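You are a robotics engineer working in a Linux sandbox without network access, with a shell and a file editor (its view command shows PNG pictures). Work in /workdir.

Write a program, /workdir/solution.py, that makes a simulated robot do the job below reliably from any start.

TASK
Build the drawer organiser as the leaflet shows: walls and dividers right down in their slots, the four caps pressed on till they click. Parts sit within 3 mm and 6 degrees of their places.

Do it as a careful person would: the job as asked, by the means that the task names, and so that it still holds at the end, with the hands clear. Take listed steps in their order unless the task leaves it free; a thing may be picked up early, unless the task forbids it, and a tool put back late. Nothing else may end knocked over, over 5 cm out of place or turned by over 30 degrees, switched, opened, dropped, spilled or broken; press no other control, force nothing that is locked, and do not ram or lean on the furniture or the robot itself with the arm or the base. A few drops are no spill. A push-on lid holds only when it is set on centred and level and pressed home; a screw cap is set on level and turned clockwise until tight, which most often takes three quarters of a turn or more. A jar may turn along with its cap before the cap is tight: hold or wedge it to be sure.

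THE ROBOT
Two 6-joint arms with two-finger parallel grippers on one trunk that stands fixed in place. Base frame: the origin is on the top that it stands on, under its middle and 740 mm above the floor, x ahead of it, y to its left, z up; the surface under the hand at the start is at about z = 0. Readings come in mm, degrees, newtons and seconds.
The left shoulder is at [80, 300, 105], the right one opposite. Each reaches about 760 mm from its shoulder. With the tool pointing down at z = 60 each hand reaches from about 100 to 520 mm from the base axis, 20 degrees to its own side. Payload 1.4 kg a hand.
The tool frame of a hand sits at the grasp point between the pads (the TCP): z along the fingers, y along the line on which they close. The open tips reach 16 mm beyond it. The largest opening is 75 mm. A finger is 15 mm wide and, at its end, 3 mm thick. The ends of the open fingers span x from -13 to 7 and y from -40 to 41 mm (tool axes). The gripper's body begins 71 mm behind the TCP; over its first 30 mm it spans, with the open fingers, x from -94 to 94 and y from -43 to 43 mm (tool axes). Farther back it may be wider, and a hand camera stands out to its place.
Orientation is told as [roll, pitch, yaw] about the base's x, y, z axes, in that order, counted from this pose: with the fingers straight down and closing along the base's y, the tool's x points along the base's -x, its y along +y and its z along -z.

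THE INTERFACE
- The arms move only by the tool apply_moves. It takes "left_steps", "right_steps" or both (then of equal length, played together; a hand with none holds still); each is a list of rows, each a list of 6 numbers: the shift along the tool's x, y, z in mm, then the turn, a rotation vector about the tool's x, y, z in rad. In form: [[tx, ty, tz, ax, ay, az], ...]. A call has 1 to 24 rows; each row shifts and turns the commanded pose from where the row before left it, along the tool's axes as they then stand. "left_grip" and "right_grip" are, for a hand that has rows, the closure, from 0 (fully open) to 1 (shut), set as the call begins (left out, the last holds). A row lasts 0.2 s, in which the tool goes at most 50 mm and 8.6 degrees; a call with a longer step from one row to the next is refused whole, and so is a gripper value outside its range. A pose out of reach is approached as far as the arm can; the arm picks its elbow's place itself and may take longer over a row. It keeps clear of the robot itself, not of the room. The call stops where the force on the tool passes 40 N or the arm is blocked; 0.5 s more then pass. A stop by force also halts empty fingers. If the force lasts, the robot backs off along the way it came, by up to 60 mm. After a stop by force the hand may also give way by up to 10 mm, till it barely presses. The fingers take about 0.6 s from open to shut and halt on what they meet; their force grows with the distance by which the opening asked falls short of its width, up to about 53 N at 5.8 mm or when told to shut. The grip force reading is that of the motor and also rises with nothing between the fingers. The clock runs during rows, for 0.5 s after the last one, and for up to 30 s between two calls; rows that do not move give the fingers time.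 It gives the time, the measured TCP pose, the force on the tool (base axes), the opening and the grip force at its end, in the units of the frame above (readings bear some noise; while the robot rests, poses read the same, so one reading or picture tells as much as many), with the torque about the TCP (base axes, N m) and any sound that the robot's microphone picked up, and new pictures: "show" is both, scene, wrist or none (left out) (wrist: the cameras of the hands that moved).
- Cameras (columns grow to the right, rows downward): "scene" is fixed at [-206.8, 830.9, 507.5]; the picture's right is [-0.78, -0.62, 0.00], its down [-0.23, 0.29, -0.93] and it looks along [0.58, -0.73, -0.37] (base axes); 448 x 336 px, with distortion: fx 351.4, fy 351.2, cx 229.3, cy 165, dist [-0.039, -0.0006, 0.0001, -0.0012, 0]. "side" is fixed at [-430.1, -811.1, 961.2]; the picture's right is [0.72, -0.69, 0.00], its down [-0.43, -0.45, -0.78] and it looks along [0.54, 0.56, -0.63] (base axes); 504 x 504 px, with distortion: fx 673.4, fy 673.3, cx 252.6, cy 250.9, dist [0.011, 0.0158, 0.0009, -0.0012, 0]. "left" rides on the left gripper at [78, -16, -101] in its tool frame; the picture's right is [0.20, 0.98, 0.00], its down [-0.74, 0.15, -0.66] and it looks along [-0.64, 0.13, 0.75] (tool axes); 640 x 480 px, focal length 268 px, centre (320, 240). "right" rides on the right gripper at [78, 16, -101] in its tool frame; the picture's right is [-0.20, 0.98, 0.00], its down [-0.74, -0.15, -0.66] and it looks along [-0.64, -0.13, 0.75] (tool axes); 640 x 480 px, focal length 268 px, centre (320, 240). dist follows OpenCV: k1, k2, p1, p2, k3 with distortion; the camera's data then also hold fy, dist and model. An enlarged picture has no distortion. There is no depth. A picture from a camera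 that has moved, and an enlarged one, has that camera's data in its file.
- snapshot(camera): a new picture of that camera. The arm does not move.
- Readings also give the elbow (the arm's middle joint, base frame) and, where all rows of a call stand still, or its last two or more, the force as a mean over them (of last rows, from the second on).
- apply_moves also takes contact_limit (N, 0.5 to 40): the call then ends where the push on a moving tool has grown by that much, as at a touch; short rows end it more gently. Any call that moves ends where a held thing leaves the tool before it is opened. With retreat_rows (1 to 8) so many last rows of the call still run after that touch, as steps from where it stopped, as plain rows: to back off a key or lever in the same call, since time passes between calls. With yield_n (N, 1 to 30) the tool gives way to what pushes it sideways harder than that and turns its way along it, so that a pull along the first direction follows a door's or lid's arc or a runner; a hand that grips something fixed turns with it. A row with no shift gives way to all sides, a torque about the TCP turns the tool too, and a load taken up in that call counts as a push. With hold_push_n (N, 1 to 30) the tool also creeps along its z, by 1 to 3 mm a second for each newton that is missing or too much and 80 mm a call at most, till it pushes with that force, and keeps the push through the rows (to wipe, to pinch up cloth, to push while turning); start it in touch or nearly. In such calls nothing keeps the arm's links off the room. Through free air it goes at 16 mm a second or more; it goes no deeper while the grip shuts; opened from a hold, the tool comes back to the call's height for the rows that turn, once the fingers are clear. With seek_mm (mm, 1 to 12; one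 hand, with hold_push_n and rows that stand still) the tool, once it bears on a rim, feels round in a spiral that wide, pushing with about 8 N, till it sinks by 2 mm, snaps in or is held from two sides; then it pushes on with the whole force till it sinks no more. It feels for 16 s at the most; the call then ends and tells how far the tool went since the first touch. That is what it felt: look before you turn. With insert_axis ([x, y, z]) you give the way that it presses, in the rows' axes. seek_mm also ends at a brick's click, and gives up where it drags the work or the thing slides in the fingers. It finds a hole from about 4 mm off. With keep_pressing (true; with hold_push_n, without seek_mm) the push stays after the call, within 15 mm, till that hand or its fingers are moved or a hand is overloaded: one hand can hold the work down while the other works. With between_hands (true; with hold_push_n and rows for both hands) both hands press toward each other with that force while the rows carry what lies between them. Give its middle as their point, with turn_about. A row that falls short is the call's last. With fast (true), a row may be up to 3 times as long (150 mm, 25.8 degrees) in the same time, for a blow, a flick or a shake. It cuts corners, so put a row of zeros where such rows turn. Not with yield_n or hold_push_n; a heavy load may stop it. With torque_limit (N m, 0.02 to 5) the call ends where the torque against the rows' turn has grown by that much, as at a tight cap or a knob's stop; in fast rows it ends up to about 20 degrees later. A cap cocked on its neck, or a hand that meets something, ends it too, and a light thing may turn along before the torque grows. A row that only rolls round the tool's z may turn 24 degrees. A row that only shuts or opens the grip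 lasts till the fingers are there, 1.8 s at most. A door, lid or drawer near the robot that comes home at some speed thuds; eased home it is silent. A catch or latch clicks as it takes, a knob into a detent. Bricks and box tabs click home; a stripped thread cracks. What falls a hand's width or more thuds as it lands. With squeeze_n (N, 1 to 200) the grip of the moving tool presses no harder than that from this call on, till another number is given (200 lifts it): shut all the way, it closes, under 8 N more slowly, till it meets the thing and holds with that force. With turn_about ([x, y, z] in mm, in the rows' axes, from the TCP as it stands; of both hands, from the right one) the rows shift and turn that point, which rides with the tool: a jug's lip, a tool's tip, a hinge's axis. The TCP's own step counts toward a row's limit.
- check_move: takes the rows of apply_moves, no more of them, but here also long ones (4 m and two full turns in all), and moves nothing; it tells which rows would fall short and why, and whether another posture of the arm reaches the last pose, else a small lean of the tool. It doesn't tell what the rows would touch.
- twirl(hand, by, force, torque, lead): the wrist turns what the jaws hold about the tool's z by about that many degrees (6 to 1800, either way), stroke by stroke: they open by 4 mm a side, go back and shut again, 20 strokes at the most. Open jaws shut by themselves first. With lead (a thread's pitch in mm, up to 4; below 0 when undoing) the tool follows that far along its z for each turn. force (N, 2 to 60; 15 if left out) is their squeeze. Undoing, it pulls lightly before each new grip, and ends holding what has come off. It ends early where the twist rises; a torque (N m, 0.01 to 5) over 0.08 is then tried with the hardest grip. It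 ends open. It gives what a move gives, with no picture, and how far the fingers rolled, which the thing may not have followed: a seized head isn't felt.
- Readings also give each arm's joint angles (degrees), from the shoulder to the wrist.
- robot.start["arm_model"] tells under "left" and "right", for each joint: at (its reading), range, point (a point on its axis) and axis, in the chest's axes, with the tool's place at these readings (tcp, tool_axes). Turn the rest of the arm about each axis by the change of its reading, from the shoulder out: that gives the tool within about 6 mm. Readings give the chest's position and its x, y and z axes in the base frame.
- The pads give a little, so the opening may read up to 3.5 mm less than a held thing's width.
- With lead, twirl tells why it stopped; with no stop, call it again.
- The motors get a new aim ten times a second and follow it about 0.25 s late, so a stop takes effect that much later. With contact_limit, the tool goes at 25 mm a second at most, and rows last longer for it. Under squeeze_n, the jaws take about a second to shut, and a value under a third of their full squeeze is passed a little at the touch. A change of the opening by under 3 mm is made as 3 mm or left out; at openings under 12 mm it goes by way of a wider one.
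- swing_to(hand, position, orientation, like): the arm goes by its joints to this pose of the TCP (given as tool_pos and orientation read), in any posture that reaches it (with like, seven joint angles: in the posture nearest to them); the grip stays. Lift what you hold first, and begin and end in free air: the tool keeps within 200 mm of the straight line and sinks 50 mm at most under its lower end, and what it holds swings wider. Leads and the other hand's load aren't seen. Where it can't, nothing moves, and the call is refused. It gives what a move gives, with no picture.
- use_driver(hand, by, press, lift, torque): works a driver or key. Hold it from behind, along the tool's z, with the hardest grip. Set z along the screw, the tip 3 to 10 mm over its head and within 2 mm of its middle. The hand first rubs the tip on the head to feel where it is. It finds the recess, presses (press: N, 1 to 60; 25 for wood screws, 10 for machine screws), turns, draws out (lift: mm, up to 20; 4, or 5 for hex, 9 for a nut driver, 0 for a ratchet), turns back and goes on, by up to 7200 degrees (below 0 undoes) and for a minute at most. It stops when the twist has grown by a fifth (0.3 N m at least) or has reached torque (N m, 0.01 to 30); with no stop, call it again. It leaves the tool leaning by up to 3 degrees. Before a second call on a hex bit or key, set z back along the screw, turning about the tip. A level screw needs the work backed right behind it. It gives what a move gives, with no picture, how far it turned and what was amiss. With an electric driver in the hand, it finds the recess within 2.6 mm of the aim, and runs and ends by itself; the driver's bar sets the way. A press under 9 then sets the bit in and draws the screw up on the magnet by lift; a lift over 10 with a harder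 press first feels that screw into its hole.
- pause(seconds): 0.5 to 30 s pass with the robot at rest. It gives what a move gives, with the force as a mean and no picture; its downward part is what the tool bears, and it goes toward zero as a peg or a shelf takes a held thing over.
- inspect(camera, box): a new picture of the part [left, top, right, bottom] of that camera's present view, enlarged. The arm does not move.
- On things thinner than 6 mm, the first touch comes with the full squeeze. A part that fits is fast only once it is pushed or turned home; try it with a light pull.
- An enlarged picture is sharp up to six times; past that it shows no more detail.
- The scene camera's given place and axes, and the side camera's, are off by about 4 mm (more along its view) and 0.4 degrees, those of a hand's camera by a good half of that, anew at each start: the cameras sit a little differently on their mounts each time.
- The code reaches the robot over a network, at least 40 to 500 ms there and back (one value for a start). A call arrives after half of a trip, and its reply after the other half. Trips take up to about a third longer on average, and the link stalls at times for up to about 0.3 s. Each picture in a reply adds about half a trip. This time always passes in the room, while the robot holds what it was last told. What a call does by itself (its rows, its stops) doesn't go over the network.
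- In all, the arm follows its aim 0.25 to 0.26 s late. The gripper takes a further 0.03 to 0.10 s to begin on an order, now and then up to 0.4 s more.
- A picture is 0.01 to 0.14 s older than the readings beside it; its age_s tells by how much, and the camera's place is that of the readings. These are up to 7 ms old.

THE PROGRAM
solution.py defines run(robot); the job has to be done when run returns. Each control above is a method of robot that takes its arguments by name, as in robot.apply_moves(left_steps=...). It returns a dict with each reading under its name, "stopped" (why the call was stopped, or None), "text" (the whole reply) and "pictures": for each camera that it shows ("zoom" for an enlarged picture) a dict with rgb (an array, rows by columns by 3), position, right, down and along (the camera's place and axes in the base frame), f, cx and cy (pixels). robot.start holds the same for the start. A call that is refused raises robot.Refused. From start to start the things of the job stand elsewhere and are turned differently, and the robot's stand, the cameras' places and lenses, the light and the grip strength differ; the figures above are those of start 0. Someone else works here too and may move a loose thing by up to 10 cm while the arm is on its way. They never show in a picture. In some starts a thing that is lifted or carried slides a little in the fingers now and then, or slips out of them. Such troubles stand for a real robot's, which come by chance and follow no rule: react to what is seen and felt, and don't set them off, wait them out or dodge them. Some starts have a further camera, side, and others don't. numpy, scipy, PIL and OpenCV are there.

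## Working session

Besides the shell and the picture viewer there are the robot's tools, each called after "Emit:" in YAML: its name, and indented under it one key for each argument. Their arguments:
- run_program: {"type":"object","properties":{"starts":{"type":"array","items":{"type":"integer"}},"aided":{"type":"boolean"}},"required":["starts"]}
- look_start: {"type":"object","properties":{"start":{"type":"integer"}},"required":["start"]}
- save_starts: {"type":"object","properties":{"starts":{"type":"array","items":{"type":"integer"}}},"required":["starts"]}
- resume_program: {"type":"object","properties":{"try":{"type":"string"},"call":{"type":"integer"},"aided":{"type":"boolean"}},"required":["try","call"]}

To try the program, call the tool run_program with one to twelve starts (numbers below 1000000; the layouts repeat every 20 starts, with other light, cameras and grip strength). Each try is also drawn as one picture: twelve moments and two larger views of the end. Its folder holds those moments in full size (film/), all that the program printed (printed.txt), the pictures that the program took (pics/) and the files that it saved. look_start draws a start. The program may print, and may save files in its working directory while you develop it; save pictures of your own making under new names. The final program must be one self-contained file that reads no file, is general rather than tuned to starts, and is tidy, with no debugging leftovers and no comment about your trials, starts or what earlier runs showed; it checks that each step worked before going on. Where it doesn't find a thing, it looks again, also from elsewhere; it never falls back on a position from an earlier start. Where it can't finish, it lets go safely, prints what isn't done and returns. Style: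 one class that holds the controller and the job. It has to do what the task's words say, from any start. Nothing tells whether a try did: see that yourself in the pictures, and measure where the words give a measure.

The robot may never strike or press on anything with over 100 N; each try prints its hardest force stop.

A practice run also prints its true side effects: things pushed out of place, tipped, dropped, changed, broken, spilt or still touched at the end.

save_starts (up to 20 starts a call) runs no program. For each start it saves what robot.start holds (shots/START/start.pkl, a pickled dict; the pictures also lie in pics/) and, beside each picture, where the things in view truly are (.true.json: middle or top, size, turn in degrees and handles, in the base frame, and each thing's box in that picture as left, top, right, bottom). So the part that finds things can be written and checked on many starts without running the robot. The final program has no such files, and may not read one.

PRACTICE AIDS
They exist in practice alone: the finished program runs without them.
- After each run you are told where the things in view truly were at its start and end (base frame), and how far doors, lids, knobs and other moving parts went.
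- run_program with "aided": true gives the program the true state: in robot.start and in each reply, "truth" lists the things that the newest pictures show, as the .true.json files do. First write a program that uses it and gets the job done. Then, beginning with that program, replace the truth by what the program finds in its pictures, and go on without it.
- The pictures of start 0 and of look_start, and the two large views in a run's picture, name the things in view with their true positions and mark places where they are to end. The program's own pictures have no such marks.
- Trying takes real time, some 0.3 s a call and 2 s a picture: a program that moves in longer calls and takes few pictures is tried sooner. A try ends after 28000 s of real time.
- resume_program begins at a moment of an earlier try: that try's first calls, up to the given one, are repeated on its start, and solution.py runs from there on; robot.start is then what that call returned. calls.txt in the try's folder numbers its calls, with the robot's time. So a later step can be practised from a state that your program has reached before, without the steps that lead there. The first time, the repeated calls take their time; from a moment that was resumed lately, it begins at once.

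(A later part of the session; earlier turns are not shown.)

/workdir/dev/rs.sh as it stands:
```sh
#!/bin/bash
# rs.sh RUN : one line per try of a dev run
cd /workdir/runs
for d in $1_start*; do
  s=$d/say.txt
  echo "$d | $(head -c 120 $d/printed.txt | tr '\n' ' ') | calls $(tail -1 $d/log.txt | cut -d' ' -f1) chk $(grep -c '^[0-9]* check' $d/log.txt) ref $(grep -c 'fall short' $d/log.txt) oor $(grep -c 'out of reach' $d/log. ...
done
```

Emit:
run_program:
  starts: [260,252,268,264,241,242,243,245,246,250]
  aided: true

```text
start 260: the program ran to its end; ended at 1861 s after 982 calls; force stops 0; side effects: none; picture: runs/046_start260/film.png
truly, at the start (base frame, mm): organiser bottom middle [310.0, -68.0, 6.0], turned -1.0 degrees; corner post middle [377.0, 328.0, 41.0], turned -166.0 degrees; corner post middle [435.0, 96.0, 32.0], turned 102.0 degrees; corner post middle [405.0, 224.0, 41.0], turned -90.0 degrees; corner post middle [375.0, 130.0, 41.0], turned -27.0 degrees; long organiser wall middle [248.0, 255.0, 37.0], turned -90.0 degrees; short organiser wall middle [353.0, -248.0, 37.0], turned -11.0 degrees; long organiser wall middle [294.0, 255.0, 37.0], turned -90.0 degrees; short organiser wall middle [344.0, -295.0, 37.0], turned -11.0 degrees; long divider middle [340.0, 255.0, 37.0], turned -90.0 degrees; cross divider middle [335.0, -342.0, 37.0], turned -11.0 degrees; cross divider middle [326.0, -389.0, 37.0], turned -11.0 degrees; cross divider middle [317.0, -436.0, 37.0], turned -11.0 degrees; post cap middle [438.0, 359.0, 18.0], turned 39.0 degrees; post cap middle [470.0, 286.0, 19.0], turned -90.0 degrees; post cap middle [470.0, 224.0, 19.0], turned -90.0 degrees
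truly, at the end (base frame, mm): organiser bottom middle [310.0, -68.0, 6.0], turned -1.0 degrees; corner post middle [185.0, -154.0, 35.0], turned -1.0 degrees; corner post middle [434.0, 18.0, 35.0], turned 179.0 degrees; corner post middle [188.0, 22.0, 35.0], turned -91.0 degrees; corner post middle [431.0, -158.0, 35.0], turned 89.0 degrees; long organiser wall middle [311.0, 20.0, 40.0], turned -1.0 degrees; short organiser wall middle [433.0, -70.0, 40.0], turned 89.0 degrees; long organiser wall middle [308.0, -156.0, 40.0], turned -1.0 degrees; short organiser wall middle [186.0, -66.0, 40.0], turned 89.0 degrees; long divider middle [309.0, -68.0, 40.0], turned -1.0 degrees; cross divider middle [355.0, -69.0, 40.0], turned 89.0 degrees; cross divider middle [293.0, -68.0, 40.0], turned 89.0 degrees; cross divider middle [239.0, -67.0, 40.0], turned 89.0 degrees; post cap middle [434.0, 18.0, 68.0], turned -1.0 degrees; post cap middle [185.0, -154.0, 68.0], turned 179.0 degrees; post cap middle [431.0, -158.0, 68.0], turned -91.0 degrees
The organiser is built.
failed 1

start 252: the program ran to its end; ended at 2230 s after 1183 calls; force stops 0; side effects: none; picture: runs/046_start252/film.png
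truly, at the start (base frame, mm): organiser bottom middle [281.0, -25.0, 6.0], turned -173.0 degrees; corner post middle [315.0, 336.0, 41.0], turned -30.0 degrees; corner post middle [379.0, 334.0, 33.0], turned -86.0 degrees; corner post middle [349.0, 274.0, 41.0], turned -87.0 degrees; corner post middle [352.0, 212.0, 41.0], turned -87.0 degrees; long organiser wall middle [191.0, 297.0, 37.0], turned -87.0 degrees; short organiser wall middle [265.0, -203.0, 37.0], turned 1.0 degrees; long organiser wall middle [237.0, 300.0, 37.0], turned -87.0 degrees; short organiser wall middle [266.0, -251.0, 37.0], turned 1.0 degrees; long divider middle [283.0, 302.0, 37.0], turned -87.0 degrees; cross divider middle [267.0, -299.0, 37.0], turned 1.0 degrees; cross divider middle [268.0, -347.0, 37.0], turned 1.0 degrees; cross divider middle [268.0, -395.0, 37.0], turned 1.0 degrees; post cap middle [435.0, 393.0, 18.0], turned 96.0 degrees; post cap middle [411.0, 339.0, 19.0], turned -89.0 degrees; post cap middle [414.0, 278.0, 19.0], turned -87.0 degrees
truly, at the end (base frame, mm): organiser bottom middle [281.0, -25.0, 6.0], turned -173.0 degrees; corner post middle [148.0, 48.0, 35.0], turned -83.0 degrees; corner post middle [170.0, -128.0, 35.0], turned 7.0 degrees; corner post middle [393.0, 77.0, 35.0], turned -173.0 degrees; corner post middle [414.0, -98.0, 35.0], turned 97.0 degrees; long organiser wall middle [270.0, 63.0, 40.0], turned 7.0 degrees; short organiser wall middle [404.0, -11.0, 40.0], turned 97.0 degrees; long organiser wall middle [292.0, -113.0, 40.0], turned 7.0 degrees; short organiser wall middle [159.0, -41.0, 40.0], turned 97.0 degrees; long divider middle [281.0, -26.0, 40.0], turned 7.0 degrees; cross divider middle [327.0, -20.0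, 40.0], turned 97.0 degrees; cross divider middle [266.0, -28.0, 40.0], turned 97.0 degrees; cross divider middle [212.0, -34.0, 40.0], turned 97.0 degrees; post cap middle [393.0, 77.0, 68.0], turned 97.0 degrees; post cap middle [148.0, 48.0, 68.0], turned -83.0 degrees; post cap middle [170.0, -128.0, 68.0], turned -173.0 degrees
The organiser is built.
failed 1

start 268: the program ran to its end; ended at 1625 s after 1031 calls; force stops 0; side effects: none; picture: runs/046_start268/film.png
truly, at the start (base frame, mm): organiser bottom middle [374.0, -148.0, 6.0], turned -172.0 degrees; corner post middle [405.0, 298.0, 41.0], turned -90.0 degrees; corner post middle [535.0, 49.0, 32.0], turned 177.0 degrees; corner post middle [372.0, 183.0, 41.0], turned 11.0 degrees; corner post middle [377.0, 127.0, 41.0], turned 93.0 degrees; long organiser wall middle [248.0, 205.0, 37.0], turned -90.0 degrees; short organiser wall middle [294.0, -315.0, 37.0], turned -4.0 degrees; long organiser wall middle [294.0, 205.0, 37.0], turned -90.0 degrees; short organiser wall middle [291.0, -363.0, 37.0], turned -4.0 degrees; long divider middle [340.0, 205.0, 37.0], turned -90.0 degrees; cross divider middle [288.0, -410.0, 37.0], turned -4.0 degrees; cross divider middle [285.0, -458.0, 37.0], turned -4.0 degrees; cross divider middle [282.0, -506.0, 37.0], turned -4.0 degrees; post cap middle [502.0, 299.0, 18.0], turned 73.0 degrees; post cap middle [431.0, 241.0, 17.0], turned 69.0 degrees; post cap middle [470.0, 174.0, 19.0], turned -90.0 degrees
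truly, at the end (base frame, mm): organiser bottom middle [374.0, -148.0, 6.0], turned -172.0 degrees; corner post middle [239.0, -79.0, 35.0], turned -81.0 degrees; corner post middle [482.0, -43.0, 35.0], turned -172.0 degrees; corner post middle [265.0, -253.0, 35.0], turned 9.0 degrees; corner post middle [508.0, -217.0, 35.0], turned 99.0 degrees; long organiser wall middle [361.0, -61.0, 40.0], turned -172.0 degrees; short organiser wall middle [495.0, -130.0, 40.0], turned 98.0 degrees; long organiser wall middle [386.0, -235.0, 40.0], turned -171.0 degrees; short organiser wall middle [252.0, -166.0, 40.0], turned 98.0 degrees; long divider middle [373.0, -148.0, 40.0], turned -172.0 degrees; cross divider middle [443.0, -138.0, 40.0], turned 98.0 degrees; cross divider middle [389.0, -146.0, 40.0], turned 98.0 degrees; cross divider middle [328.0, -155.0, 40.0], turned 98.0 degrees; post cap middle [239.0, -79.0, 68.0], turned 9.0 degrees; post cap middle [482.0, -43.0, 68.0], turned 8.0 degrees; post cap middle [508.0, -217.0, 68.0], turned 99.0 degrees
The organiser is built.
failed 1

start 264: the program ran to its end; ended at 2266 s after 1184 calls; force stops 0; side effects: none; picture: runs/046_start264/film.png
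truly, at the start (base frame, mm): organiser bottom middle [371.0, -158.0, 6.0], turned -1.0 degrees; corner post middle [355.0, 248.0, 41.0], turned -90.0 degrees; corner post middle [355.0, 186.0, 41.0], turned -90.0 degrees; corner post middle [393.0, 7.0, 18.0], turned 29.0 degrees; corner post middle [319.0, 56.0, 37.0], turned 90.0 degrees; long organiser wall middle [198.0, 155.0, 37.0], turned -90.0 degrees; short organiser wall middle [239.0, -365.0, 37.0], turned 5.0 degrees; long organiser wall middle [244.0, 155.0, 37.0], turned -90.0 degrees; short organiser wall middle [243.0, -412.0, 37.0], turned 5.0 degrees; long divider middle [288.0, 155.0, 37.0], turned -90.0 degrees; cross divider middle [247.0, -460.0, 37.0], turned 5.0 degrees; cross divider middle [250.0, -508.0, 37.0], turned 5.0 degrees; cross divider middle [254.0, -556.0, 37.0], turned 5.0 degrees; post cap middle [451.0, 240.0, 18.0], turned 85.0 degrees; post cap middle [420.0, 186.0, 19.0], turned -90.0 degrees; post cap middle [383.0, 136.0, 18.0], turned 122.0 degrees
truly, at the end (base frame, mm): organiser bottom middle [371.0, -157.0, 6.0], turned -1.0 degrees; corner post middle [492.0, -248.0, 35.0], turned 89.0 degrees; corner post middle [496.0, -72.0, 35.0], turned 179.0 degrees; corner post middle [250.0, -67.0, 35.0], turned -91.0 degrees; corner post middle [246.0, -243.0, 35.0], turned -1.0 degrees; long organiser wall middle [373.0, -69.0, 40.0], turned 179.0 degrees; short organiser wall middle [494.0, -160.0, 40.0], turned -91.0 degrees; long organiser wall middle [369.0, -245.0, 40.0], turned 179.0 degrees; short organiser wall middle [248.0, -155.0, 40.0], turned 89.0 degrees; long divider middle [371.0, -158.0, 40.0], turned 179.0 degrees; cross divider middle [441.0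, -159.0, 40.0], turned -91.0 degrees; cross divider middle [387.0, -158.0, 40.0], turned 89.0 degrees; cross divider middle [325.0, -157.0, 40.0], turned 89.0 degrees; post cap middle [246.0, -243.0, 68.0], turned -1.0 degrees; post cap middle [250.0, -67.0, 68.0], turned -92.0 degrees; post cap middle [492.0, -248.0, 68.0], turned 89.0 degrees
The organiser is built.
failed 2

start 241: the program ran to its end; ended at 1690 s after 967 calls; force stops 0; side effects: none; picture: runs/046_start241/film.png
truly, at the start (base frame, mm): organiser bottom middle [351.0, 23.0, 6.0], turned -177.0 degrees; corner post middle [405.0, 448.0, 41.0], turned -90.0 degrees; corner post middle [390.0, 201.0, 32.0], turned -43.0 degrees; corner post middle [405.0, 324.0, 41.0], turned -90.0 degrees; corner post middle [405.0, 262.0, 41.0], turned -90.0 degrees; long organiser wall middle [248.0, 355.0, 37.0], turned -90.0 degrees; short organiser wall middle [335.0, -160.0, 37.0], turned 0.0 degrees; long organiser wall middle [294.0, 355.0, 37.0], turned -90.0 degrees; short organiser wall middle [335.0, -208.0, 37.0], turned 0.0 degrees; long divider middle [340.0, 355.0, 37.0], turned -90.0 degrees; cross divider middle [335.0, -256.0, 37.0], turned 0.0 degrees; cross divider middle [334.0, -304.0, 37.0], turned 0.0 degrees; cross divider middle [334.0, -352.0, 37.0], turned 0.0 degrees; post cap middle [496.0, 455.0, 18.0], turned -170.0 degrees; post cap middle [431.0, 376.0, 18.0], turned 86.0 degrees; post cap middle [470.0, 324.0, 19.0], turned -90.0 degrees
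truly, at the end (base frame, mm): organiser bottom middle [351.0, 23.0, 6.0], turned -177.0 degrees; corner post middle [223.0, 104.0, 35.0], turned -87.0 degrees; corner post middle [469.0, 118.0, 35.0], turned -177.0 degrees; corner post middle [479.0, -58.0, 35.0], turned 93.0 degrees; corner post middle [234.0, -72.0, 35.0], turned 3.0 degrees; long organiser wall middle [356.0, -65.0, 40.0], turned -177.0 degrees; short organiser wall middle [475.0, 31.0, 40.0], turned 93.0 degrees; long organiser wall middle [346.0, 111.0, 40.0], turned -177.0 degrees; short organiser wall middle [228.0, 16.0, 40.0], turned 93.0 degrees; long divider middle [351.0, 23.0, 40.0], turned -177.0 degrees; cross divider middle [421.0, 27.0, 40.0], turned 93.0 degrees; cross divider middle [367.0, 24.0, 40.0], turned 93.0 degrees; cross divider middle [305.0, 20.0, 40.0], turned 93.0 degrees; post cap middle [479.0, -58.0, 68.0], turned -177.0 degrees; post cap middle [469.0, 118.0, 68.0], turned 94.0 degrees; post cap middle [223.0, 104.0, 68.0], turned -87.0 degrees
The organiser is built.
failed 1

start 242: the program ran to its end; ended at 1592 s after 984 calls; force stops 0; side effects: none; picture: runs/046_start242/film.png
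truly, at the start (base frame, mm): organiser bottom middle [325.0, 47.0, 6.0], turned 91.0 degrees; corner post middle [405.0, 448.0, 41.0], turned -90.0 degrees; corner post middle [470.0, 234.0, 41.0], turned -148.0 degrees; corner post middle [369.0, 308.0, 38.0], turned -5.0 degrees; corner post middle [384.0, 166.0, 24.0], turned 30.0 degrees; long organiser wall middle [248.0, 355.0, 37.0], turned -90.0 degrees; short organiser wall middle [283.0, -167.0, 37.0], turned 4.0 degrees; long organiser wall middle [294.0, 355.0, 37.0], turned -90.0 degrees; short organiser wall middle [286.0, -214.0, 37.0], turned 4.0 degrees; long divider middle [338.0, 355.0, 37.0], turned -90.0 degrees; cross divider middle [289.0, -262.0, 37.0], turned 4.0 degrees; cross divider middle [293.0, -310.0, 37.0], turned 4.0 degrees; cross divider middle [296.0, -358.0, 37.0], turned 4.0 degrees; post cap middle [470.0, 448.0, 19.0], turned -90.0 degrees; post cap middle [446.0, 361.0, 17.0], turned 33.0 degrees; post cap middle [494.0, 306.0, 17.0], turned 55.0 degrees
truly, at the end (base frame, mm): organiser bottom middle [325.0, 47.0, 6.0], turned 91.0 degrees; corner post middle [240.0, -77.0, 35.0], turned 1.0 degrees; corner post middle [411.0, 172.0, 35.0], turned -179.0 degrees; corner post middle [235.0, 168.0, 35.0], turned -89.0 degrees; corner post middle [416.0, -74.0, 35.0], turned 91.0 degrees; long organiser wall middle [413.0, 49.0, 40.0], turned 91.0 degrees; short organiser wall middle [328.0, -76.0, 40.0], turned 1.0 degrees; long organiser wall middle [237.0, 45.0, 40.0], turned 91.0 degrees; short organiser wall middle [323.0, 170.0, 40.0], turned 1.0 degrees; long divider middle [326.0, 47.0, 40.0], turned 91.0 degrees; cross divider middle [326.0, 31.0, 40.0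], turned 1.0 degrees; cross divider middle [327.0, -23.0, 40.0], turned 1.0 degrees; cross divider middle [325.0, 93.0, 40.0], turned 1.0 degrees; post cap middle [240.0, -77.0, 68.0], turned -179.0 degrees; post cap middle [411.0, 172.0, 68.0], turned 91.0 degrees; post cap middle [235.0, 168.0, 68.0], turned 91.0 degrees
The organiser is built.
failed 0

start 243: the program ran to its end; ended at 1627 s after 1078 calls; force stops 0; side effects: none; picture: runs/046_start243/film.png
truly, at the start (base frame, mm): organiser bottom middle [360.0, -50.0, 6.0], turned -90.0 degrees; corner post middle [398.0, 350.0, 41.0], turned -93.0 degrees; corner post middle [524.0, 85.0, 32.0], turned -73.0 degrees; corner post middle [392.0, 226.0, 41.0], turned -93.0 degrees; corner post middle [389.0, 164.0, 41.0], turned -93.0 degrees; long organiser wall middle [237.0, 265.0, 37.0], turned -93.0 degrees; short organiser wall middle [322.0, -244.0, 37.0], turned -7.0 degrees; long organiser wall middle [283.0, 263.0, 37.0], turned -93.0 degrees; short organiser wall middle [316.0, -292.0, 37.0], turned -7.0 degrees; long divider middle [329.0, 260.0, 37.0], turned -93.0 degrees; cross divider middle [310.0, -339.0, 37.0], turned -7.0 degrees; cross divider middle [304.0, -387.0, 37.0], turned -7.0 degrees; cross divider middle [298.0, -435.0, 37.0], turned -7.0 degrees; post cap middle [463.0, 347.0, 19.0], turned -93.0 degrees; post cap middle [434.0, 277.0, 18.0], turned -80.0 degrees; post cap middle [481.0, 227.0, 17.0], turned 2.0 degrees
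truly, at the end (base frame, mm): organiser bottom middle [360.0, -50.0, 6.0], turned -90.0 degrees; corner post middle [272.0, -173.0, 35.0], turned 0.0 degrees; corner post middle [448.0, 73.0, 35.0], turned -180.0 degrees; corner post middle [272.0, 73.0, 35.0], turned -90.0 degrees; corner post middle [448.0, -173.0, 35.0], turned 90.0 degrees; long organiser wall middle [448.0, -50.0, 40.0], turned -90.0 degrees; short organiser wall middle [361.0, 73.0, 40.0], turned 0.0 degrees; long organiser wall middle [272.0, -50.0, 40.0], turned -90.0 degrees; short organiser wall middle [360.0, -173.0, 40.0], turned 0.0 degrees; long divider middle [360.0, -50.0, 40.0], turned -90.0 degrees; cross divider middle [360.0, 20.0, 40.0], turned 0.0 degrees; cross divider middle [360.0, -34.0, 40.0], turned 0.0 degrees; cross divider middle [360.0, -96.0, 40.0], turned 0.0 degrees; post cap middle [448.0, -173.0, 68.0], turned 0.0 degrees; post cap middle [448.0, 73.0, 68.0], turned -90.0 degrees; post cap middle [272.0, -173.0, 68.0], turned 0.0 degrees
The organiser is built.
failed 1

start 245: the program ran to its end; ended at 1839 s after 1085 calls; force stops 0; side effects: none; picture: runs/046_start245/film.png
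truly, at the start (base frame, mm): organiser bottom middle [393.0, 20.0, 6.0], turned -176.0 degrees; corner post middle [405.0, 448.0, 41.0], turned -90.0 degrees; corner post middle [405.0, 386.0, 41.0], turned -90.0 degrees; corner post middle [443.0, 232.0, 41.0], turned 159.0 degrees; corner post middle [438.0, 280.0, 41.0], turned -21.0 degrees; long organiser wall middle [248.0, 355.0, 37.0], turned -90.0 degrees; short organiser wall middle [341.0, -155.0, 37.0], turned 4.0 degrees; long organiser wall middle [294.0, 355.0, 37.0], turned -90.0 degrees; short organiser wall middle [344.0, -203.0, 37.0], turned 4.0 degrees; long divider middle [340.0, 355.0, 37.0], turned -90.0 degrees; cross divider middle [347.0, -251.0, 37.0], turned 4.0 degrees; cross divider middle [351.0, -298.0, 37.0], turned 4.0 degrees; cross divider middle [354.0, -346.0, 37.0], turned 4.0 degrees; post cap middle [470.0, 448.0, 19.0], turned -90.0 degrees; post cap middle [501.0, 386.0, 18.0], turned 59.0 degrees; post cap middle [527.0, 277.0, 15.0], turned 97.0 degrees
truly, at the end (base frame, mm): organiser bottom middle [393.0, 20.0, 6.0], turned -176.0 degrees; corner post middle [264.0, 98.0, 35.0], turned -86.0 degrees; corner post middle [277.0, -78.0, 35.0], turned 4.0 degrees; corner post middle [523.0, -59.0, 35.0], turned 95.0 degrees; corner post middle [509.0, 117.0, 35.0], turned -176.0 degrees; long organiser wall middle [400.0, -68.0, 40.0], turned -176.0 degrees; short organiser wall middle [516.0, 29.0, 40.0], turned -86.0 degrees; long organiser wall middle [386.0, 107.0, 40.0], turned -176.0 degrees; short organiser wall middle [270.0, 10.0, 40.0], turned 94.0 degrees; long divider middle [393.0, 20.0, 40.0], turned -176.0 degrees; cross divider middle [463.0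, 25.0, 40.0], turned 94.0 degrees; cross divider middle [409.0, 21.0, 40.0], turned 94.0 degrees; cross divider middle [347.0, 16.0, 40.0], turned 94.0 degrees; post cap middle [509.0, 117.0, 68.0], turned -86.0 degrees; post cap middle [277.0, -78.0, 68.0], turned 4.0 degrees; post cap middle [264.0, 98.0, 68.0], turned 4.0 degrees
The organiser is built.
failed 2

start 246: the program ran to its end; ended at 2246 s after 1345 calls; force stops 0; side effects: none; picture: runs/046_start246/film.png
truly, at the start (base frame, mm): organiser bottom middle [355.0, -167.0, 6.0], turned 3.0 degrees; corner post middle [405.0, 248.0, 41.0], turned -90.0 degrees; corner post middle [405.0, 186.0, 41.0], turned -90.0 degrees; corner post middle [365.0, 93.0, 21.0], turned 18.0 degrees; corner post middle [455.0, -7.0, 12.0], turned 60.0 degrees; long organiser wall middle [248.0, 155.0, 37.0], turned -90.0 degrees; short organiser wall middle [282.0, -345.0, 37.0], turned 10.0 degrees; long organiser wall middle [294.0, 155.0, 37.0], turned -90.0 degrees; short organiser wall middle [290.0, -392.0, 37.0], turned 10.0 degrees; long divider middle [340.0, 155.0, 37.0], turned -90.0 degrees; cross divider middle [298.0, -440.0, 37.0], turned 10.0 degrees; cross divider middle [307.0, -487.0, 37.0], turned 10.0 degrees; cross divider middle [315.0, -534.0, 37.0], turned 10.0 degrees; post cap middle [470.0, 248.0, 19.0], turned -90.0 degrees; post cap middle [433.0, 146.0, 17.0], turned -8.0 degrees; post cap middle [470.0, 124.0, 19.0], turned -90.0 degrees
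truly, at the end (base frame, mm): organiser bottom middle [356.0, -167.0, 6.0], turned 3.0 degrees; corner post middle [483.0, -249.0, 35.0], turned 93.0 degrees; corner post middle [474.0, -73.0, 35.0], turned -177.0 degrees; corner post middle [229.0, -85.0, 35.0], turned -87.0 degrees; corner post middle [237.0, -261.0, 35.0], turned 3.0 degrees; long organiser wall middle [352.0, -79.0, 40.0], turned -177.0 degrees; short organiser wall middle [479.0, -162.0, 40.0], turned 93.0 degrees; long organiser wall middle [361.0, -255.0, 40.0], turned -177.0 degrees; short organiser wall middle [233.0, -173.0, 40.0], turned 93.0 degrees; long divider middle [356.0, -168.0, 40.0], turned -177.0 degrees; cross divider middle [426.0, -164.0, 40.0], turned 93.0 degrees; cross divider middle [372.0, -167.0, 40.0], turned 93.0 degrees; cross divider middle [310.0, -170.0, 40.0], turned 93.0 degrees; post cap middle [483.0, -249.0, 68.0], turned 93.0 degrees; post cap middle [474.0, -73.0, 68.0], turned 3.0 degrees; post cap middle [237.0, -261.0, 68.0], turned 3.0 degrees
The organiser is built.
failed 2

start 250: the program ran to its end; ended at 1717 s after 1059 calls; force stops 0; side effects: none; picture: runs/046_start250/film.png
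truly, at the start (base frame, mm): organiser bottom middle [334.0, -109.0, 6.0], turned -169.0 degrees; corner post middle [369.0, 274.0, 21.0], turned -28.0 degrees; corner post middle [430.0, 31.0, 19.0], turned -79.0 degrees; corner post middle [405.0, 174.0, 41.0], turned -90.0 degrees; corner post middle [382.0, 81.0, 41.0], turned 82.0 degrees; long organiser wall middle [248.0, 205.0, 37.0], turned -90.0 degrees; short organiser wall middle [325.0, -311.0, 37.0], turned 0.0 degrees; long organiser wall middle [294.0, 205.0, 37.0], turned -90.0 degrees; short organiser wall middle [325.0, -359.0, 37.0], turned 0.0 degrees; long divider middle [338.0, 205.0, 37.0], turned -90.0 degrees; cross divider middle [325.0, -407.0, 37.0], turned 0.0 degrees; cross divider middle [326.0, -455.0, 37.0], turned 0.0 degrees; cross divider middle [326.0, -503.0, 37.0], turned 0.0 degrees; post cap middle [524.0, 273.0, 9.0], turned -179.0 degrees; post cap middle [382.0, 235.0, 17.0], turned -31.0 degrees; post cap middle [470.0, 174.0, 19.0], turned -90.0 degrees
truly, at the end (base frame, mm): organiser bottom middle [334.0, -109.0, 6.0], turned -169.0 degrees; corner post middle [196.0, -45.0, 35.0], turned -79.0 degrees; corner post middle [438.0, 0.0, 35.0], turned -169.0 degrees; corner post middle [229.0, -218.0, 35.0], turned 11.0 degrees; corner post middle [471.0, -173.0, 35.0], turned 101.0 degrees; long organiser wall middle [318.0, -22.0, 40.0], turned -169.0 degrees; short organiser wall middle [455.0, -86.0, 40.0], turned -79.0 degrees; long organiser wall middle [351.0, -196.0, 40.0], turned -169.0 degrees; short organiser wall middle [212.0, -132.0, 40.0], turned 101.0 degrees; long divider middle [334.0, -109.0, 40.0], turned -169.0 degrees; cross divider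 middle [403.0, -95.0, 40.0], turned -79.0 degrees; cross divider middle [350.0, -105.0, 40.0], turned 101.0 degrees; cross divider middle [289.0, -117.0, 40.0], turned 101.0 degrees; post cap middle [196.0, -45.0, 68.0], turned 101.0 degrees; post cap middle [229.0, -218.0, 68.0], turned -79.0 degrees; post cap middle [471.0, -173.0, 68.0], turned -79.0 degrees
The organiser is built.
failed 0
```

```bash
cd /workdir/dev; cp -r src src_046; ./rs.sh 046; grep -h "NO ROUTE" ../runs/046_*/say.txt | sed 's/  */ /g' | cut -c1-200; for d in ../runs/046_*; do echo "== ${d##*_}"; grep -B30 "^FAILED" $d/say.txt | grep "^PLAN\|^FAILED\|STOP\|LOST\|SLID\|^sight\|^width" | awk '/^PLAN/{b=$0;next} {b=b" ; "$0} /^FAILED/{print b; b=""}' | sed 's/  */ /g; s/ t[0-9]* cpu[0-9]* mb[0-9]*//' | cut -c1-260; done
```

```text
046_start241 | The organiser is built. failed 1  | calls 967 chk 190 ref 0 oor 2 | 
046_start242 | The organiser is built. failed 0  | calls 984 chk 201 ref 0 oor 0 | 
046_start243 | The organiser is built. failed 1  | calls 1078 chk 252 ref 60 oor 0 |  1 ASIDE, 1 NO ROUTE,
046_start245 | The organiser is built. failed 2  | calls 1085 chk 216 ref 0 oor 0 |  2 NUDGE,
046_start246 | The organiser is built. failed 2  | calls 1345 chk 285 ref 32 oor 1 | 
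046_start250 | The organiser is built. failed 0  | calls 1059 chk 199 ref 0 oor 0 | 
046_start252 | The organiser is built. failed 1  | calls 1183 chk 243 ref 3 oor 0 | 
046_start260 | The organiser is built. failed 1  | calls 982 chk 212 ref 36 oor 1 | 
046_start264 | The organiser is built. failed 2  | calls 1184 chk 221 ref 0 oor 0 | 
046_start268 | The organiser is built. failed 1  | calls 1031 chk 208 ref 0 oor 0 | 
NO ROUTE 418 right [-55.4 -24.8 104.7 70.3 0.8 0.5] [ -6. -34.9 126.8 59.7 33.8 82. ] [196.6 20. 96. 101.6 143.9 20. 19. 117.5]
== start241
PLAN 740 cross divider held [ 335. -351. 9.] -> [45.8 0. ] right put 1.14 ; hold 1 0.23 0.89 87 mv 19.66 SLID [ 2.7 -0.3 14.8 -0.4 -2.9 -0.6] ; hold 2 0.65 0.89 231 mv 2.64 SLID [ 1.7 0.1 -0.9 0.2 2.4 0.6] ; FAILED 750
== start242
== start243
PLAN 531 short wall held [ 312. -293. 9.] -> [123. 0.] right put 0.90 ; hold 1 0.26 0.89 73 mv 20.88 SLID [-1.8 0.2 13.1 -0.4 -5.5 -0.7] ; hold 2 0.52 0.80 187 mv 9.24 SLID [ 4.3 -0.2 1.1 0.2 5.3 0.5] ; FAILED 542
== start245
PLAN 531 short wall held [ 347. -200. 9.] -> [123. 0.] right put 1.04 ; hold 1 0.75 0.88 74 mv 10.85 SLID [ 3.2 -0.4 5.1 -0.2 3.6 0. ] ; FAILED 542
PLAN 725 cross divider held [ 357. -344. 9.] -> [45.8 0. ] right put 1.30 ; hold 1 0.25 0.88 82 mv 21.39 SLID [ 3.8 -0.4 19. -0.2 1.2 0.2] ; FAILED 736
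== start246
PLAN 991 cap loose [474. 121. 19.] -> [-123. 88.] right put 7.01 ; sight cap right q 0.86 65 [-0.2 0.1 0.2 -0.3 -0.1 -0.3] ; width 25.80 ; FAILED 1007
PLAN 1117 cap loose [172. -78. 8.] -> [123. 88.] right put 2.43 ; sight cap right q 0.02 50 [-0.2 -6. -0.7 -0.6 -0.9 -4.1] ; FAILED 1143
== start250
== start252
PLAN 1004 cap held [399. 279. 18.] -> [-123. -88.] left put 1.68 ; hold 1 0.76 0.87 39 mv 1.65 SLID [-1. -0.4 1.4 0.1 -2.8 -0. ] ; FAILED 1008
== start260
PLAN 277 post held [354. 333. 20.] -> [-123. -88.] left put 1.07 ; FAILED 316
== start264
 ; FAILED 944
PLAN 1093 cap loose [414. 182. 18.] -> [123. -88.] left put 3.86 ; sight cap left q 0.87 42 [-0.7 -1.4 -2. -4.6 -2.9 0.5] ; width 25.60 ; FAILED 1111
== start268
PLAN 652 cross divider loose [ 288. -461. 9.] -> [-16. 0.] right put 2.07 ; sight cross divider right q 0.83 109 [ 6.9 -0.7 -0.4 -2.2 0.3 0.2] ; FAILED 656
```

```bash
cd /workdir/dev; f() { sed -n "/^PLAN $2/,/^FAILED $3/p" ../runs/046_start$1/say.txt | grep -v "^calibrate\|^plate\|^witness\|^rack" | sed 's/  */ /g; s/ t[0-9]* cpu[0-9]* mb[0-9]*//' | cut -c1-130; }; f 260 277 316; echo; grep -B34 "^FAILED 944" ../runs/046_start264/say.txt | grep -v "^calibrate\|^plate\|^witness\|^rack" | sed 's/  */ /g' | cut -c1-130; echo; sed -n '/^FAILED 1007/,$p' ../runs/046_start246/say.txt | grep "^PLAN\|^FAILED\|^examine\|^sight\|^width\|^hold" | sed 's/  */ /g; s/ t[0-9]* cpu[0-9]* mb[0-9]*//' | cut -c1-130 | head -34; grep -h "out of reach" ../runs/046_*/log.txt | sed 's/F \[.*w /w /; s/approached as far as the arm can//' | cut -c1-260
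```

```text
PLAN 277 post held [354. 333. 20.] -> [-123. -88.] left put 1.07
FAILED 316

PLAN 868 cap held [377. 133. 16.] -> [-123. 88.] right put 1.63 t28 cpu89 mb402
hold 2 0.70 0.75 100 mv 0.77 [ 0.6 0.2 -0.8 -0.5 -0.1 0.2]
over [ 0.5 -0.2 12.6]
in 884 [8.3 2.7 8.6]
over [ 2.4 0.7 12.1]
in 891 [8.7 0.6 7.9]
hold 2 0.71 0.69 72 mv 0.06 [ 0.4 0.1 -0.7 -0.1 0.1 0.1]
over [ 0.2 0.5 11.9]
in 911 [3.2 1.7 9.9]
over [ 0.2 1.3 10.5]
in 915 [2.6 2. 9.4]
hold 2 0.67 0.70 86 mv 0.75 [-0.2 -0.1 0.2 -0.1 -0.4 0.2]
over [ 0. -0.5 10.5]
in 935 [ 2. -0.3 9.5]
over [-2.5 0.8 10.5]
in 942 [0. 1.6 9.2]
FAILED 944

FAILED 1007
examine cap [473.5 121.2 18.3] q 0.91 mg 123.56 col 0.92 tilt 0.69
PLAN 1021 cap loose [476. 245. 20.] -> [-123. 88.] left set down 9.33
sight cap left q 0.90 50 [-1.3 0.2 -0.9 -1.3 0.2 -0.1]
width 23.00
PLAN 1030 cap held [474. 245. 19.] -> [-123. 88.] left set down 7.67
hold 2 0.49 0.57 89 mv 2.12 SLID [ 0.9 -0.4 1. 0.2 -2.5 -0.1]
PLAN 1045 cap loose [188. -14. 8.] -> [-123. 88.] right put 2.97
sight cap right q 0.86 49 [ 0.8 1.3 1. -0.3 -1.1 -0.1]
width 22.80
PLAN 1060 cap held [189. -13. 9.] -> [-123. 88.] right put 1.70
hold 2 0.85 0.83 58 mv 0.12 [-0.6 -0.3 0.8 -0.1 -1.1 -0.1]
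PLAN 1089 cap loose [473. 121. 18.] -> [123. 88.] left set down 10.16
sight cap left q 0.94 50 [-0.5 -0. 0.8 1.3 0.8 -0.2]
width 23.00
PLAN 1100 cap held [473. 121. 19.] -> [123. 88.] left set down 7.02
hold 2 0.43 0.53 82 mv 3.58 SLID [-2.7 -0.3 2.7 0.3 -3.6 -0. ]
PLAN 1117 cap loose [172. -78. 8.] -> [123. 88.] right put 2.43
sight cap right q 0.02 50 [-0.2 -6. -0.7 -0.6 -0.9 -4.1]
FAILED 1143
examine cap [176.8 -69.8 31. ] q 0.12 mg 0.60 col 0.31 tilt 65.68
examine cap [226.4 -25.1 9.1] q 0.89 mg 73.17 col 0.84 tilt 42.04
PLAN 1215 cap loose [226. -25. 9.] -> [123. 88.] right put 4.90
sight cap right q 0.73 30 [ 1.5 -0.1 -0.8 2.3 -2.4 -0.8]
width 23.20
PLAN 1222 cap held [228. -25. 8.] -> [123. 88.] right put 2.63
hold 2 0.83 0.82 74 mv 0.05 [-0.6 -0.1 -0.1 -0.2 0.7 0.2]
PLAN 1254 cap loose [532. 41. 17.] -> [123. -88.] left hand over 15.36
sight cap left q 0.98 42 [-0.7 0.2 -1.5 -0.5 4.7 0.3]
width 23.00
PLAN 1268 cap held [531. 41. 15.] -> [123. -88.] left hand over 13.04
hold 1 0.55 0.84 32 mv 3.70 SLID [-1.4 0. 2.2 -0. -5.4 0. ]
hold 2 0.59 0.68 89 mv 2.63 SLID [ 0. -0.4 -2.6 0.3 2.5 -0.2]
sight cap right q 0.75 66 [ 0.3 -1.9 -0.1 -0.2 0.5 0.3]
332 apply_moves left rows 3 pos [231.2, -76.6, 69.4] w a turn about the tool's z of: [0.0, -50.0]
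333 apply_moves left rows 1 pos [231.2, -76.6, 69.4] w a turn about the tool's z of: [0.0, -50.0]
959 apply_moves right rows 8 pos [442.3, -175.9, 183.6] w a turn about the tool's z of: [230.0, -10.0]
316 apply_moves left rows 19 pos [169.2, -169.9, 84.4] w a turn about the tool's z of: [20.0, 0.0]
```

```bash
cd /workdir/dev; grep -h "out of reach" ../runs/046_*/log.txt | sed 's/F \[.*\] w /w /; s/approached as far as the arm can//' | cut -c1-260; grep -v "fall short" ../runs/046_start260/log.txt | awk '$1>=276 && $1<=320' | sed 's/F \[.*\] w /w /' | cut -c1-200;  grep "fall short" ../runs/046_start260/log.txt | sed -n '1p;10p;30p' | cut -c1-170;  grep "fall short" ../runs/046_start246/log.txt | sed -n '1p;10p;30p' | cut -c1-170; sed -n '/^PLAN 1100/,/^FAILED 1143/p' ../runs/046_start246/say.txt | cut -c1-140; grep -v "fall short" ../runs/046_start246/log.txt | awk '$1>=1100 && $1<=1143' | sed 's/F \[.*\] w /w /' | cut -c1-130
```

```text
332 apply_moves left rows 3 pos [231.2, -76.6, 69.4] w 23.4 J [63.7, 31.2, 0.0, 76.4, 66.9, 98.9, 64.6] left hand out of reach, : row 3 (row 3: the arm would meet the other arm; short by 4.0 mm and 0.0 degrees) / left joints allow a turn about the tool's z of:
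333 apply_moves left rows 1 pos [231.2, -76.6, 69.4] w 23.4 J [63.7, 31.2, 0.0, 76.4, 66.9, 98.9, 64.6] left hand out of reach, : row 1 (row 1: the arm would meet the other arm; short by 5.0 mm and 1.0 degrees) / left joints allow a turn about the tool's z of:
959 apply_moves right rows 8 pos [442.3, -175.9, 183.6] w 0.0 J [2.7, 14.0, 0.0, 84.0, 70.8, 37.6, -106.9] right hand out of reach, : row 6 (row 6: the arm would meet the other arm; short by 4.0 mm and 1.0 degrees) / right joints allow a turn about the tool's 
316 apply_moves left rows 19 pos [169.2, -169.9, 84.4] w 23.2 J [86.1, 42.0, 0.0, 59.5, 71.6, 101.6, -90.3] left hand out of reach, : row 18 (row 18: the arm would meet the other arm; short by 6.0 mm and 0.0 degrees) / left joints allow a turn about the tool's
276 apply_moves left rows 6 pos [378.5, 332.8, 46.7] w 23.2 J [-7.6, 26.5, 0.0, 90.7, 67.5, 89.5, 10.8] left joints allow a turn about the tool's z of: [130.0, -110.0]
277 apply_moves left rows 7 pos [378.7, 333.3, 82.7] w 23.2 J [-7.7, 25.5, 0.0, 84.0, 75.6, 89.5, 10.7] left joints allow a turn about the tool's z of: [130.0, -110.0]
314 check every row is in reach
315 apply_moves left rows 24 pos [514.2, 88.2, 224.3] w 23.2 J [29.0, 37.1, 0.0, 36.2, 78.9, 87.4, -75.9] left joints allow a turn about the tool's z of: [40.0, 0.0]
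316 apply_moves left rows 19 pos [169.2, -169.9, 84.4] w 23.2 J [86.1, 42.0, 0.0, 59.5, 71.6, 101.6, -90.3] left hand out of reach, approached as far as the arm can: row 18 (row 18: the arm would meet
317 check every row is in reach
318 apply_moves left rows 21 pos [384.2, 60.5, 82.4] w 23.2 J [46.7, 22.7, 0.0, 89.5, 60.6, 99.8, -85.4] left joints allow a turn about the tool's z of: [30.0, -210.0]
319 check every row is in reach
320 apply_moves right rows 24 pos [290.4, -123.3, 155.4] w 0.0 J [46.9, -33.4, 0.0, 135.4, 30.7, 93.3, -59.9] right joints allow a turn about the tool's z of: [190.0, -50.0]
278 check left hand would fall short: row 22, 23 (row 22: the arm would meet the other arm; short by 5.0 mm and 1.0 degrees; no clear posture reaches the last p
287 check left hand would fall short: row 22, 23, 24 (row 22: the arm would meet the other arm; short by 7.0 mm and 1.0 degrees; no clear posture reaches the la
307 check left hand would fall short: row 20, 21 (row 20: the arm would meet the other arm; short by 13.0 mm and 3.0 degrees; no clear posture reaches the last 
945 check right hand would fall short: row 22 (row 22: the arm would meet the other arm; short by 4.0 mm and 1.0 degrees; no clear posture reaches the last pose
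954 check right hand would fall short: row 23 (row 23: the arm would meet the other arm; short by 3.0 mm and 0.0 degrees; no clear posture reaches the last pose
1135 check left hand would fall short: row 1, 2, 3, 4 (row 1: the arm would meet the other arm; short by 38.0 mm and 6.0 degrees; another posture of the arm reac
PLAN 1100 cap held [473. 121.  19.] -> [123.  88.] left set down 7.02 t33 cpu117 mb414
witness [1.3] [-118.3 -229.4  192.4]
hold 2 0.43 0.53 82 mv 3.58 SLID [-2.7 -0.3  2.7  0.3 -3.6 -0. ]
PLAN 1117 cap loose [172. -78.   8.] -> [123.  88.] right put 2.43 t34 cpu120 mb414
sight cap right q 0.02 50 [-0.2 -6.  -0.7 -0.6 -0.9 -4.1]
FAILED 1143
1100 apply_moves left rows 7 pos [471.6, 124.8, 75.6] w 23.0 J [22.0, 45.9, 0.0, 50.8, 77.1, 94.1, 26.6] left joints allow a turn 
1101 check every row is in reach
1102 apply_moves left rows 24 pos [176.1, -61.9, 166.8] w 23.0 J [72.8, 10.6, 0.0, 84.3, 60.8, 85.6, -22.4] left joints allow a tu
1103 apply_moves left rows 8 pos [174.0, -66.5, 60.6] w 23.0 J [73.3, 27.3, 0.0, 84.3, 60.5, 85.6, -22.4] left joints allow a turn
1104 check every row is in reach
1105 apply_moves right rows 24 pos [150.3, -224.9, 189.6] w 0.0 J [36.5, -51.4, 0.0, 120.3, 77.8, 83.9, -14.7] right joints allow 
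1106 apply_moves right rows 2 pos [150.3, -224.8, 189.6] w 0.0 J [36.5, -51.4, 0.0, 120.3, 77.8, 83.8, -14.8] right joints allow a
1107 inspect  2.11 times; it has an f, cx and cy of its own
1108 inspect  4.44 times; it has an f, cx and cy of its own
1109 apply_moves left rows 4 pos [172.4, -66.9, 36.5] w 23.0 J [74.3, 31.3, 0.0, 84.1, 59.8, 87.5, -21.8] left joints allow a turn
1110 apply_moves left rows 1 pos [171.3, -64.8, 34.7] w 23.0 J [74.4, 31.3, 0.0, 84.5, 59.9, 87.5, -21.7] left joints allow a turn
1111 apply_moves left rows 1 pos [170.6, -64.0, 35.1] w 23.0 J [74.4, 31.3, 0.0, 84.4, 60.1, 87.5, -21.3] left joints allow a turn
1112 apply_moves left rows 5 pos [172.5, -65.8, 31.1] w 23.0 J [74.2, 31.5, 0.0, 84.9, 58.9, 87.4, -21.6] left joints allow a turn
1113 apply_moves left rows 1 pos [173.7, -65.5, 31.4] w 23.0 J [74.0, 31.6, 0.0, 84.9, 59.0, 87.4, -21.8] left joints allow a turn
1114 check every row is in reach
1115 apply_moves left rows 3 pos [173.8, -65.5, 31.3] w 38.0 J [74.0, 31.6, 0.0, 84.9, 59.0, 87.4, -21.8] left joints allow a turn
1116 apply_moves left rows 7 pos [175.5, -66.7, 65.0] w 38.0 J [73.9, 30.5, 0.0, 78.8, 66.0, 87.5, -21.9] left joints allow a turn
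1117 apply_moves left rows 4 pos [175.4, -66.2, 66.5] w 0.0 J [73.8, 30.5, 0.0, 78.4, 66.5, 87.4, -21.9] left joints allow a turn 
1138 check every row is in reach
1139 apply_moves left rows 24 pos [297.2, 345.7, 254.9] w 0.0 J [-23.6, -21.7, 0.0, 96.5, 72.3, 77.5, 22.9] left joints allow a tu
1140 apply_moves left rows 14 pos [189.4, 478.8, 215.8] w 0.0 J [-54.4, -25.4, 0.0, 105.3, 69.9, 89.9, 0.9] left joints allow a tu
1141 check every row is in reach
1142 apply_moves right rows 18 pos [166.8, -82.8, 64.9] w 38.0 J [65.1, 5.6, 0.0, 112.7, 62.9, 88.6, -12.9] right joints allow a t
1143 inspect  2.58 times; it has an f, cx and cy of its own
```

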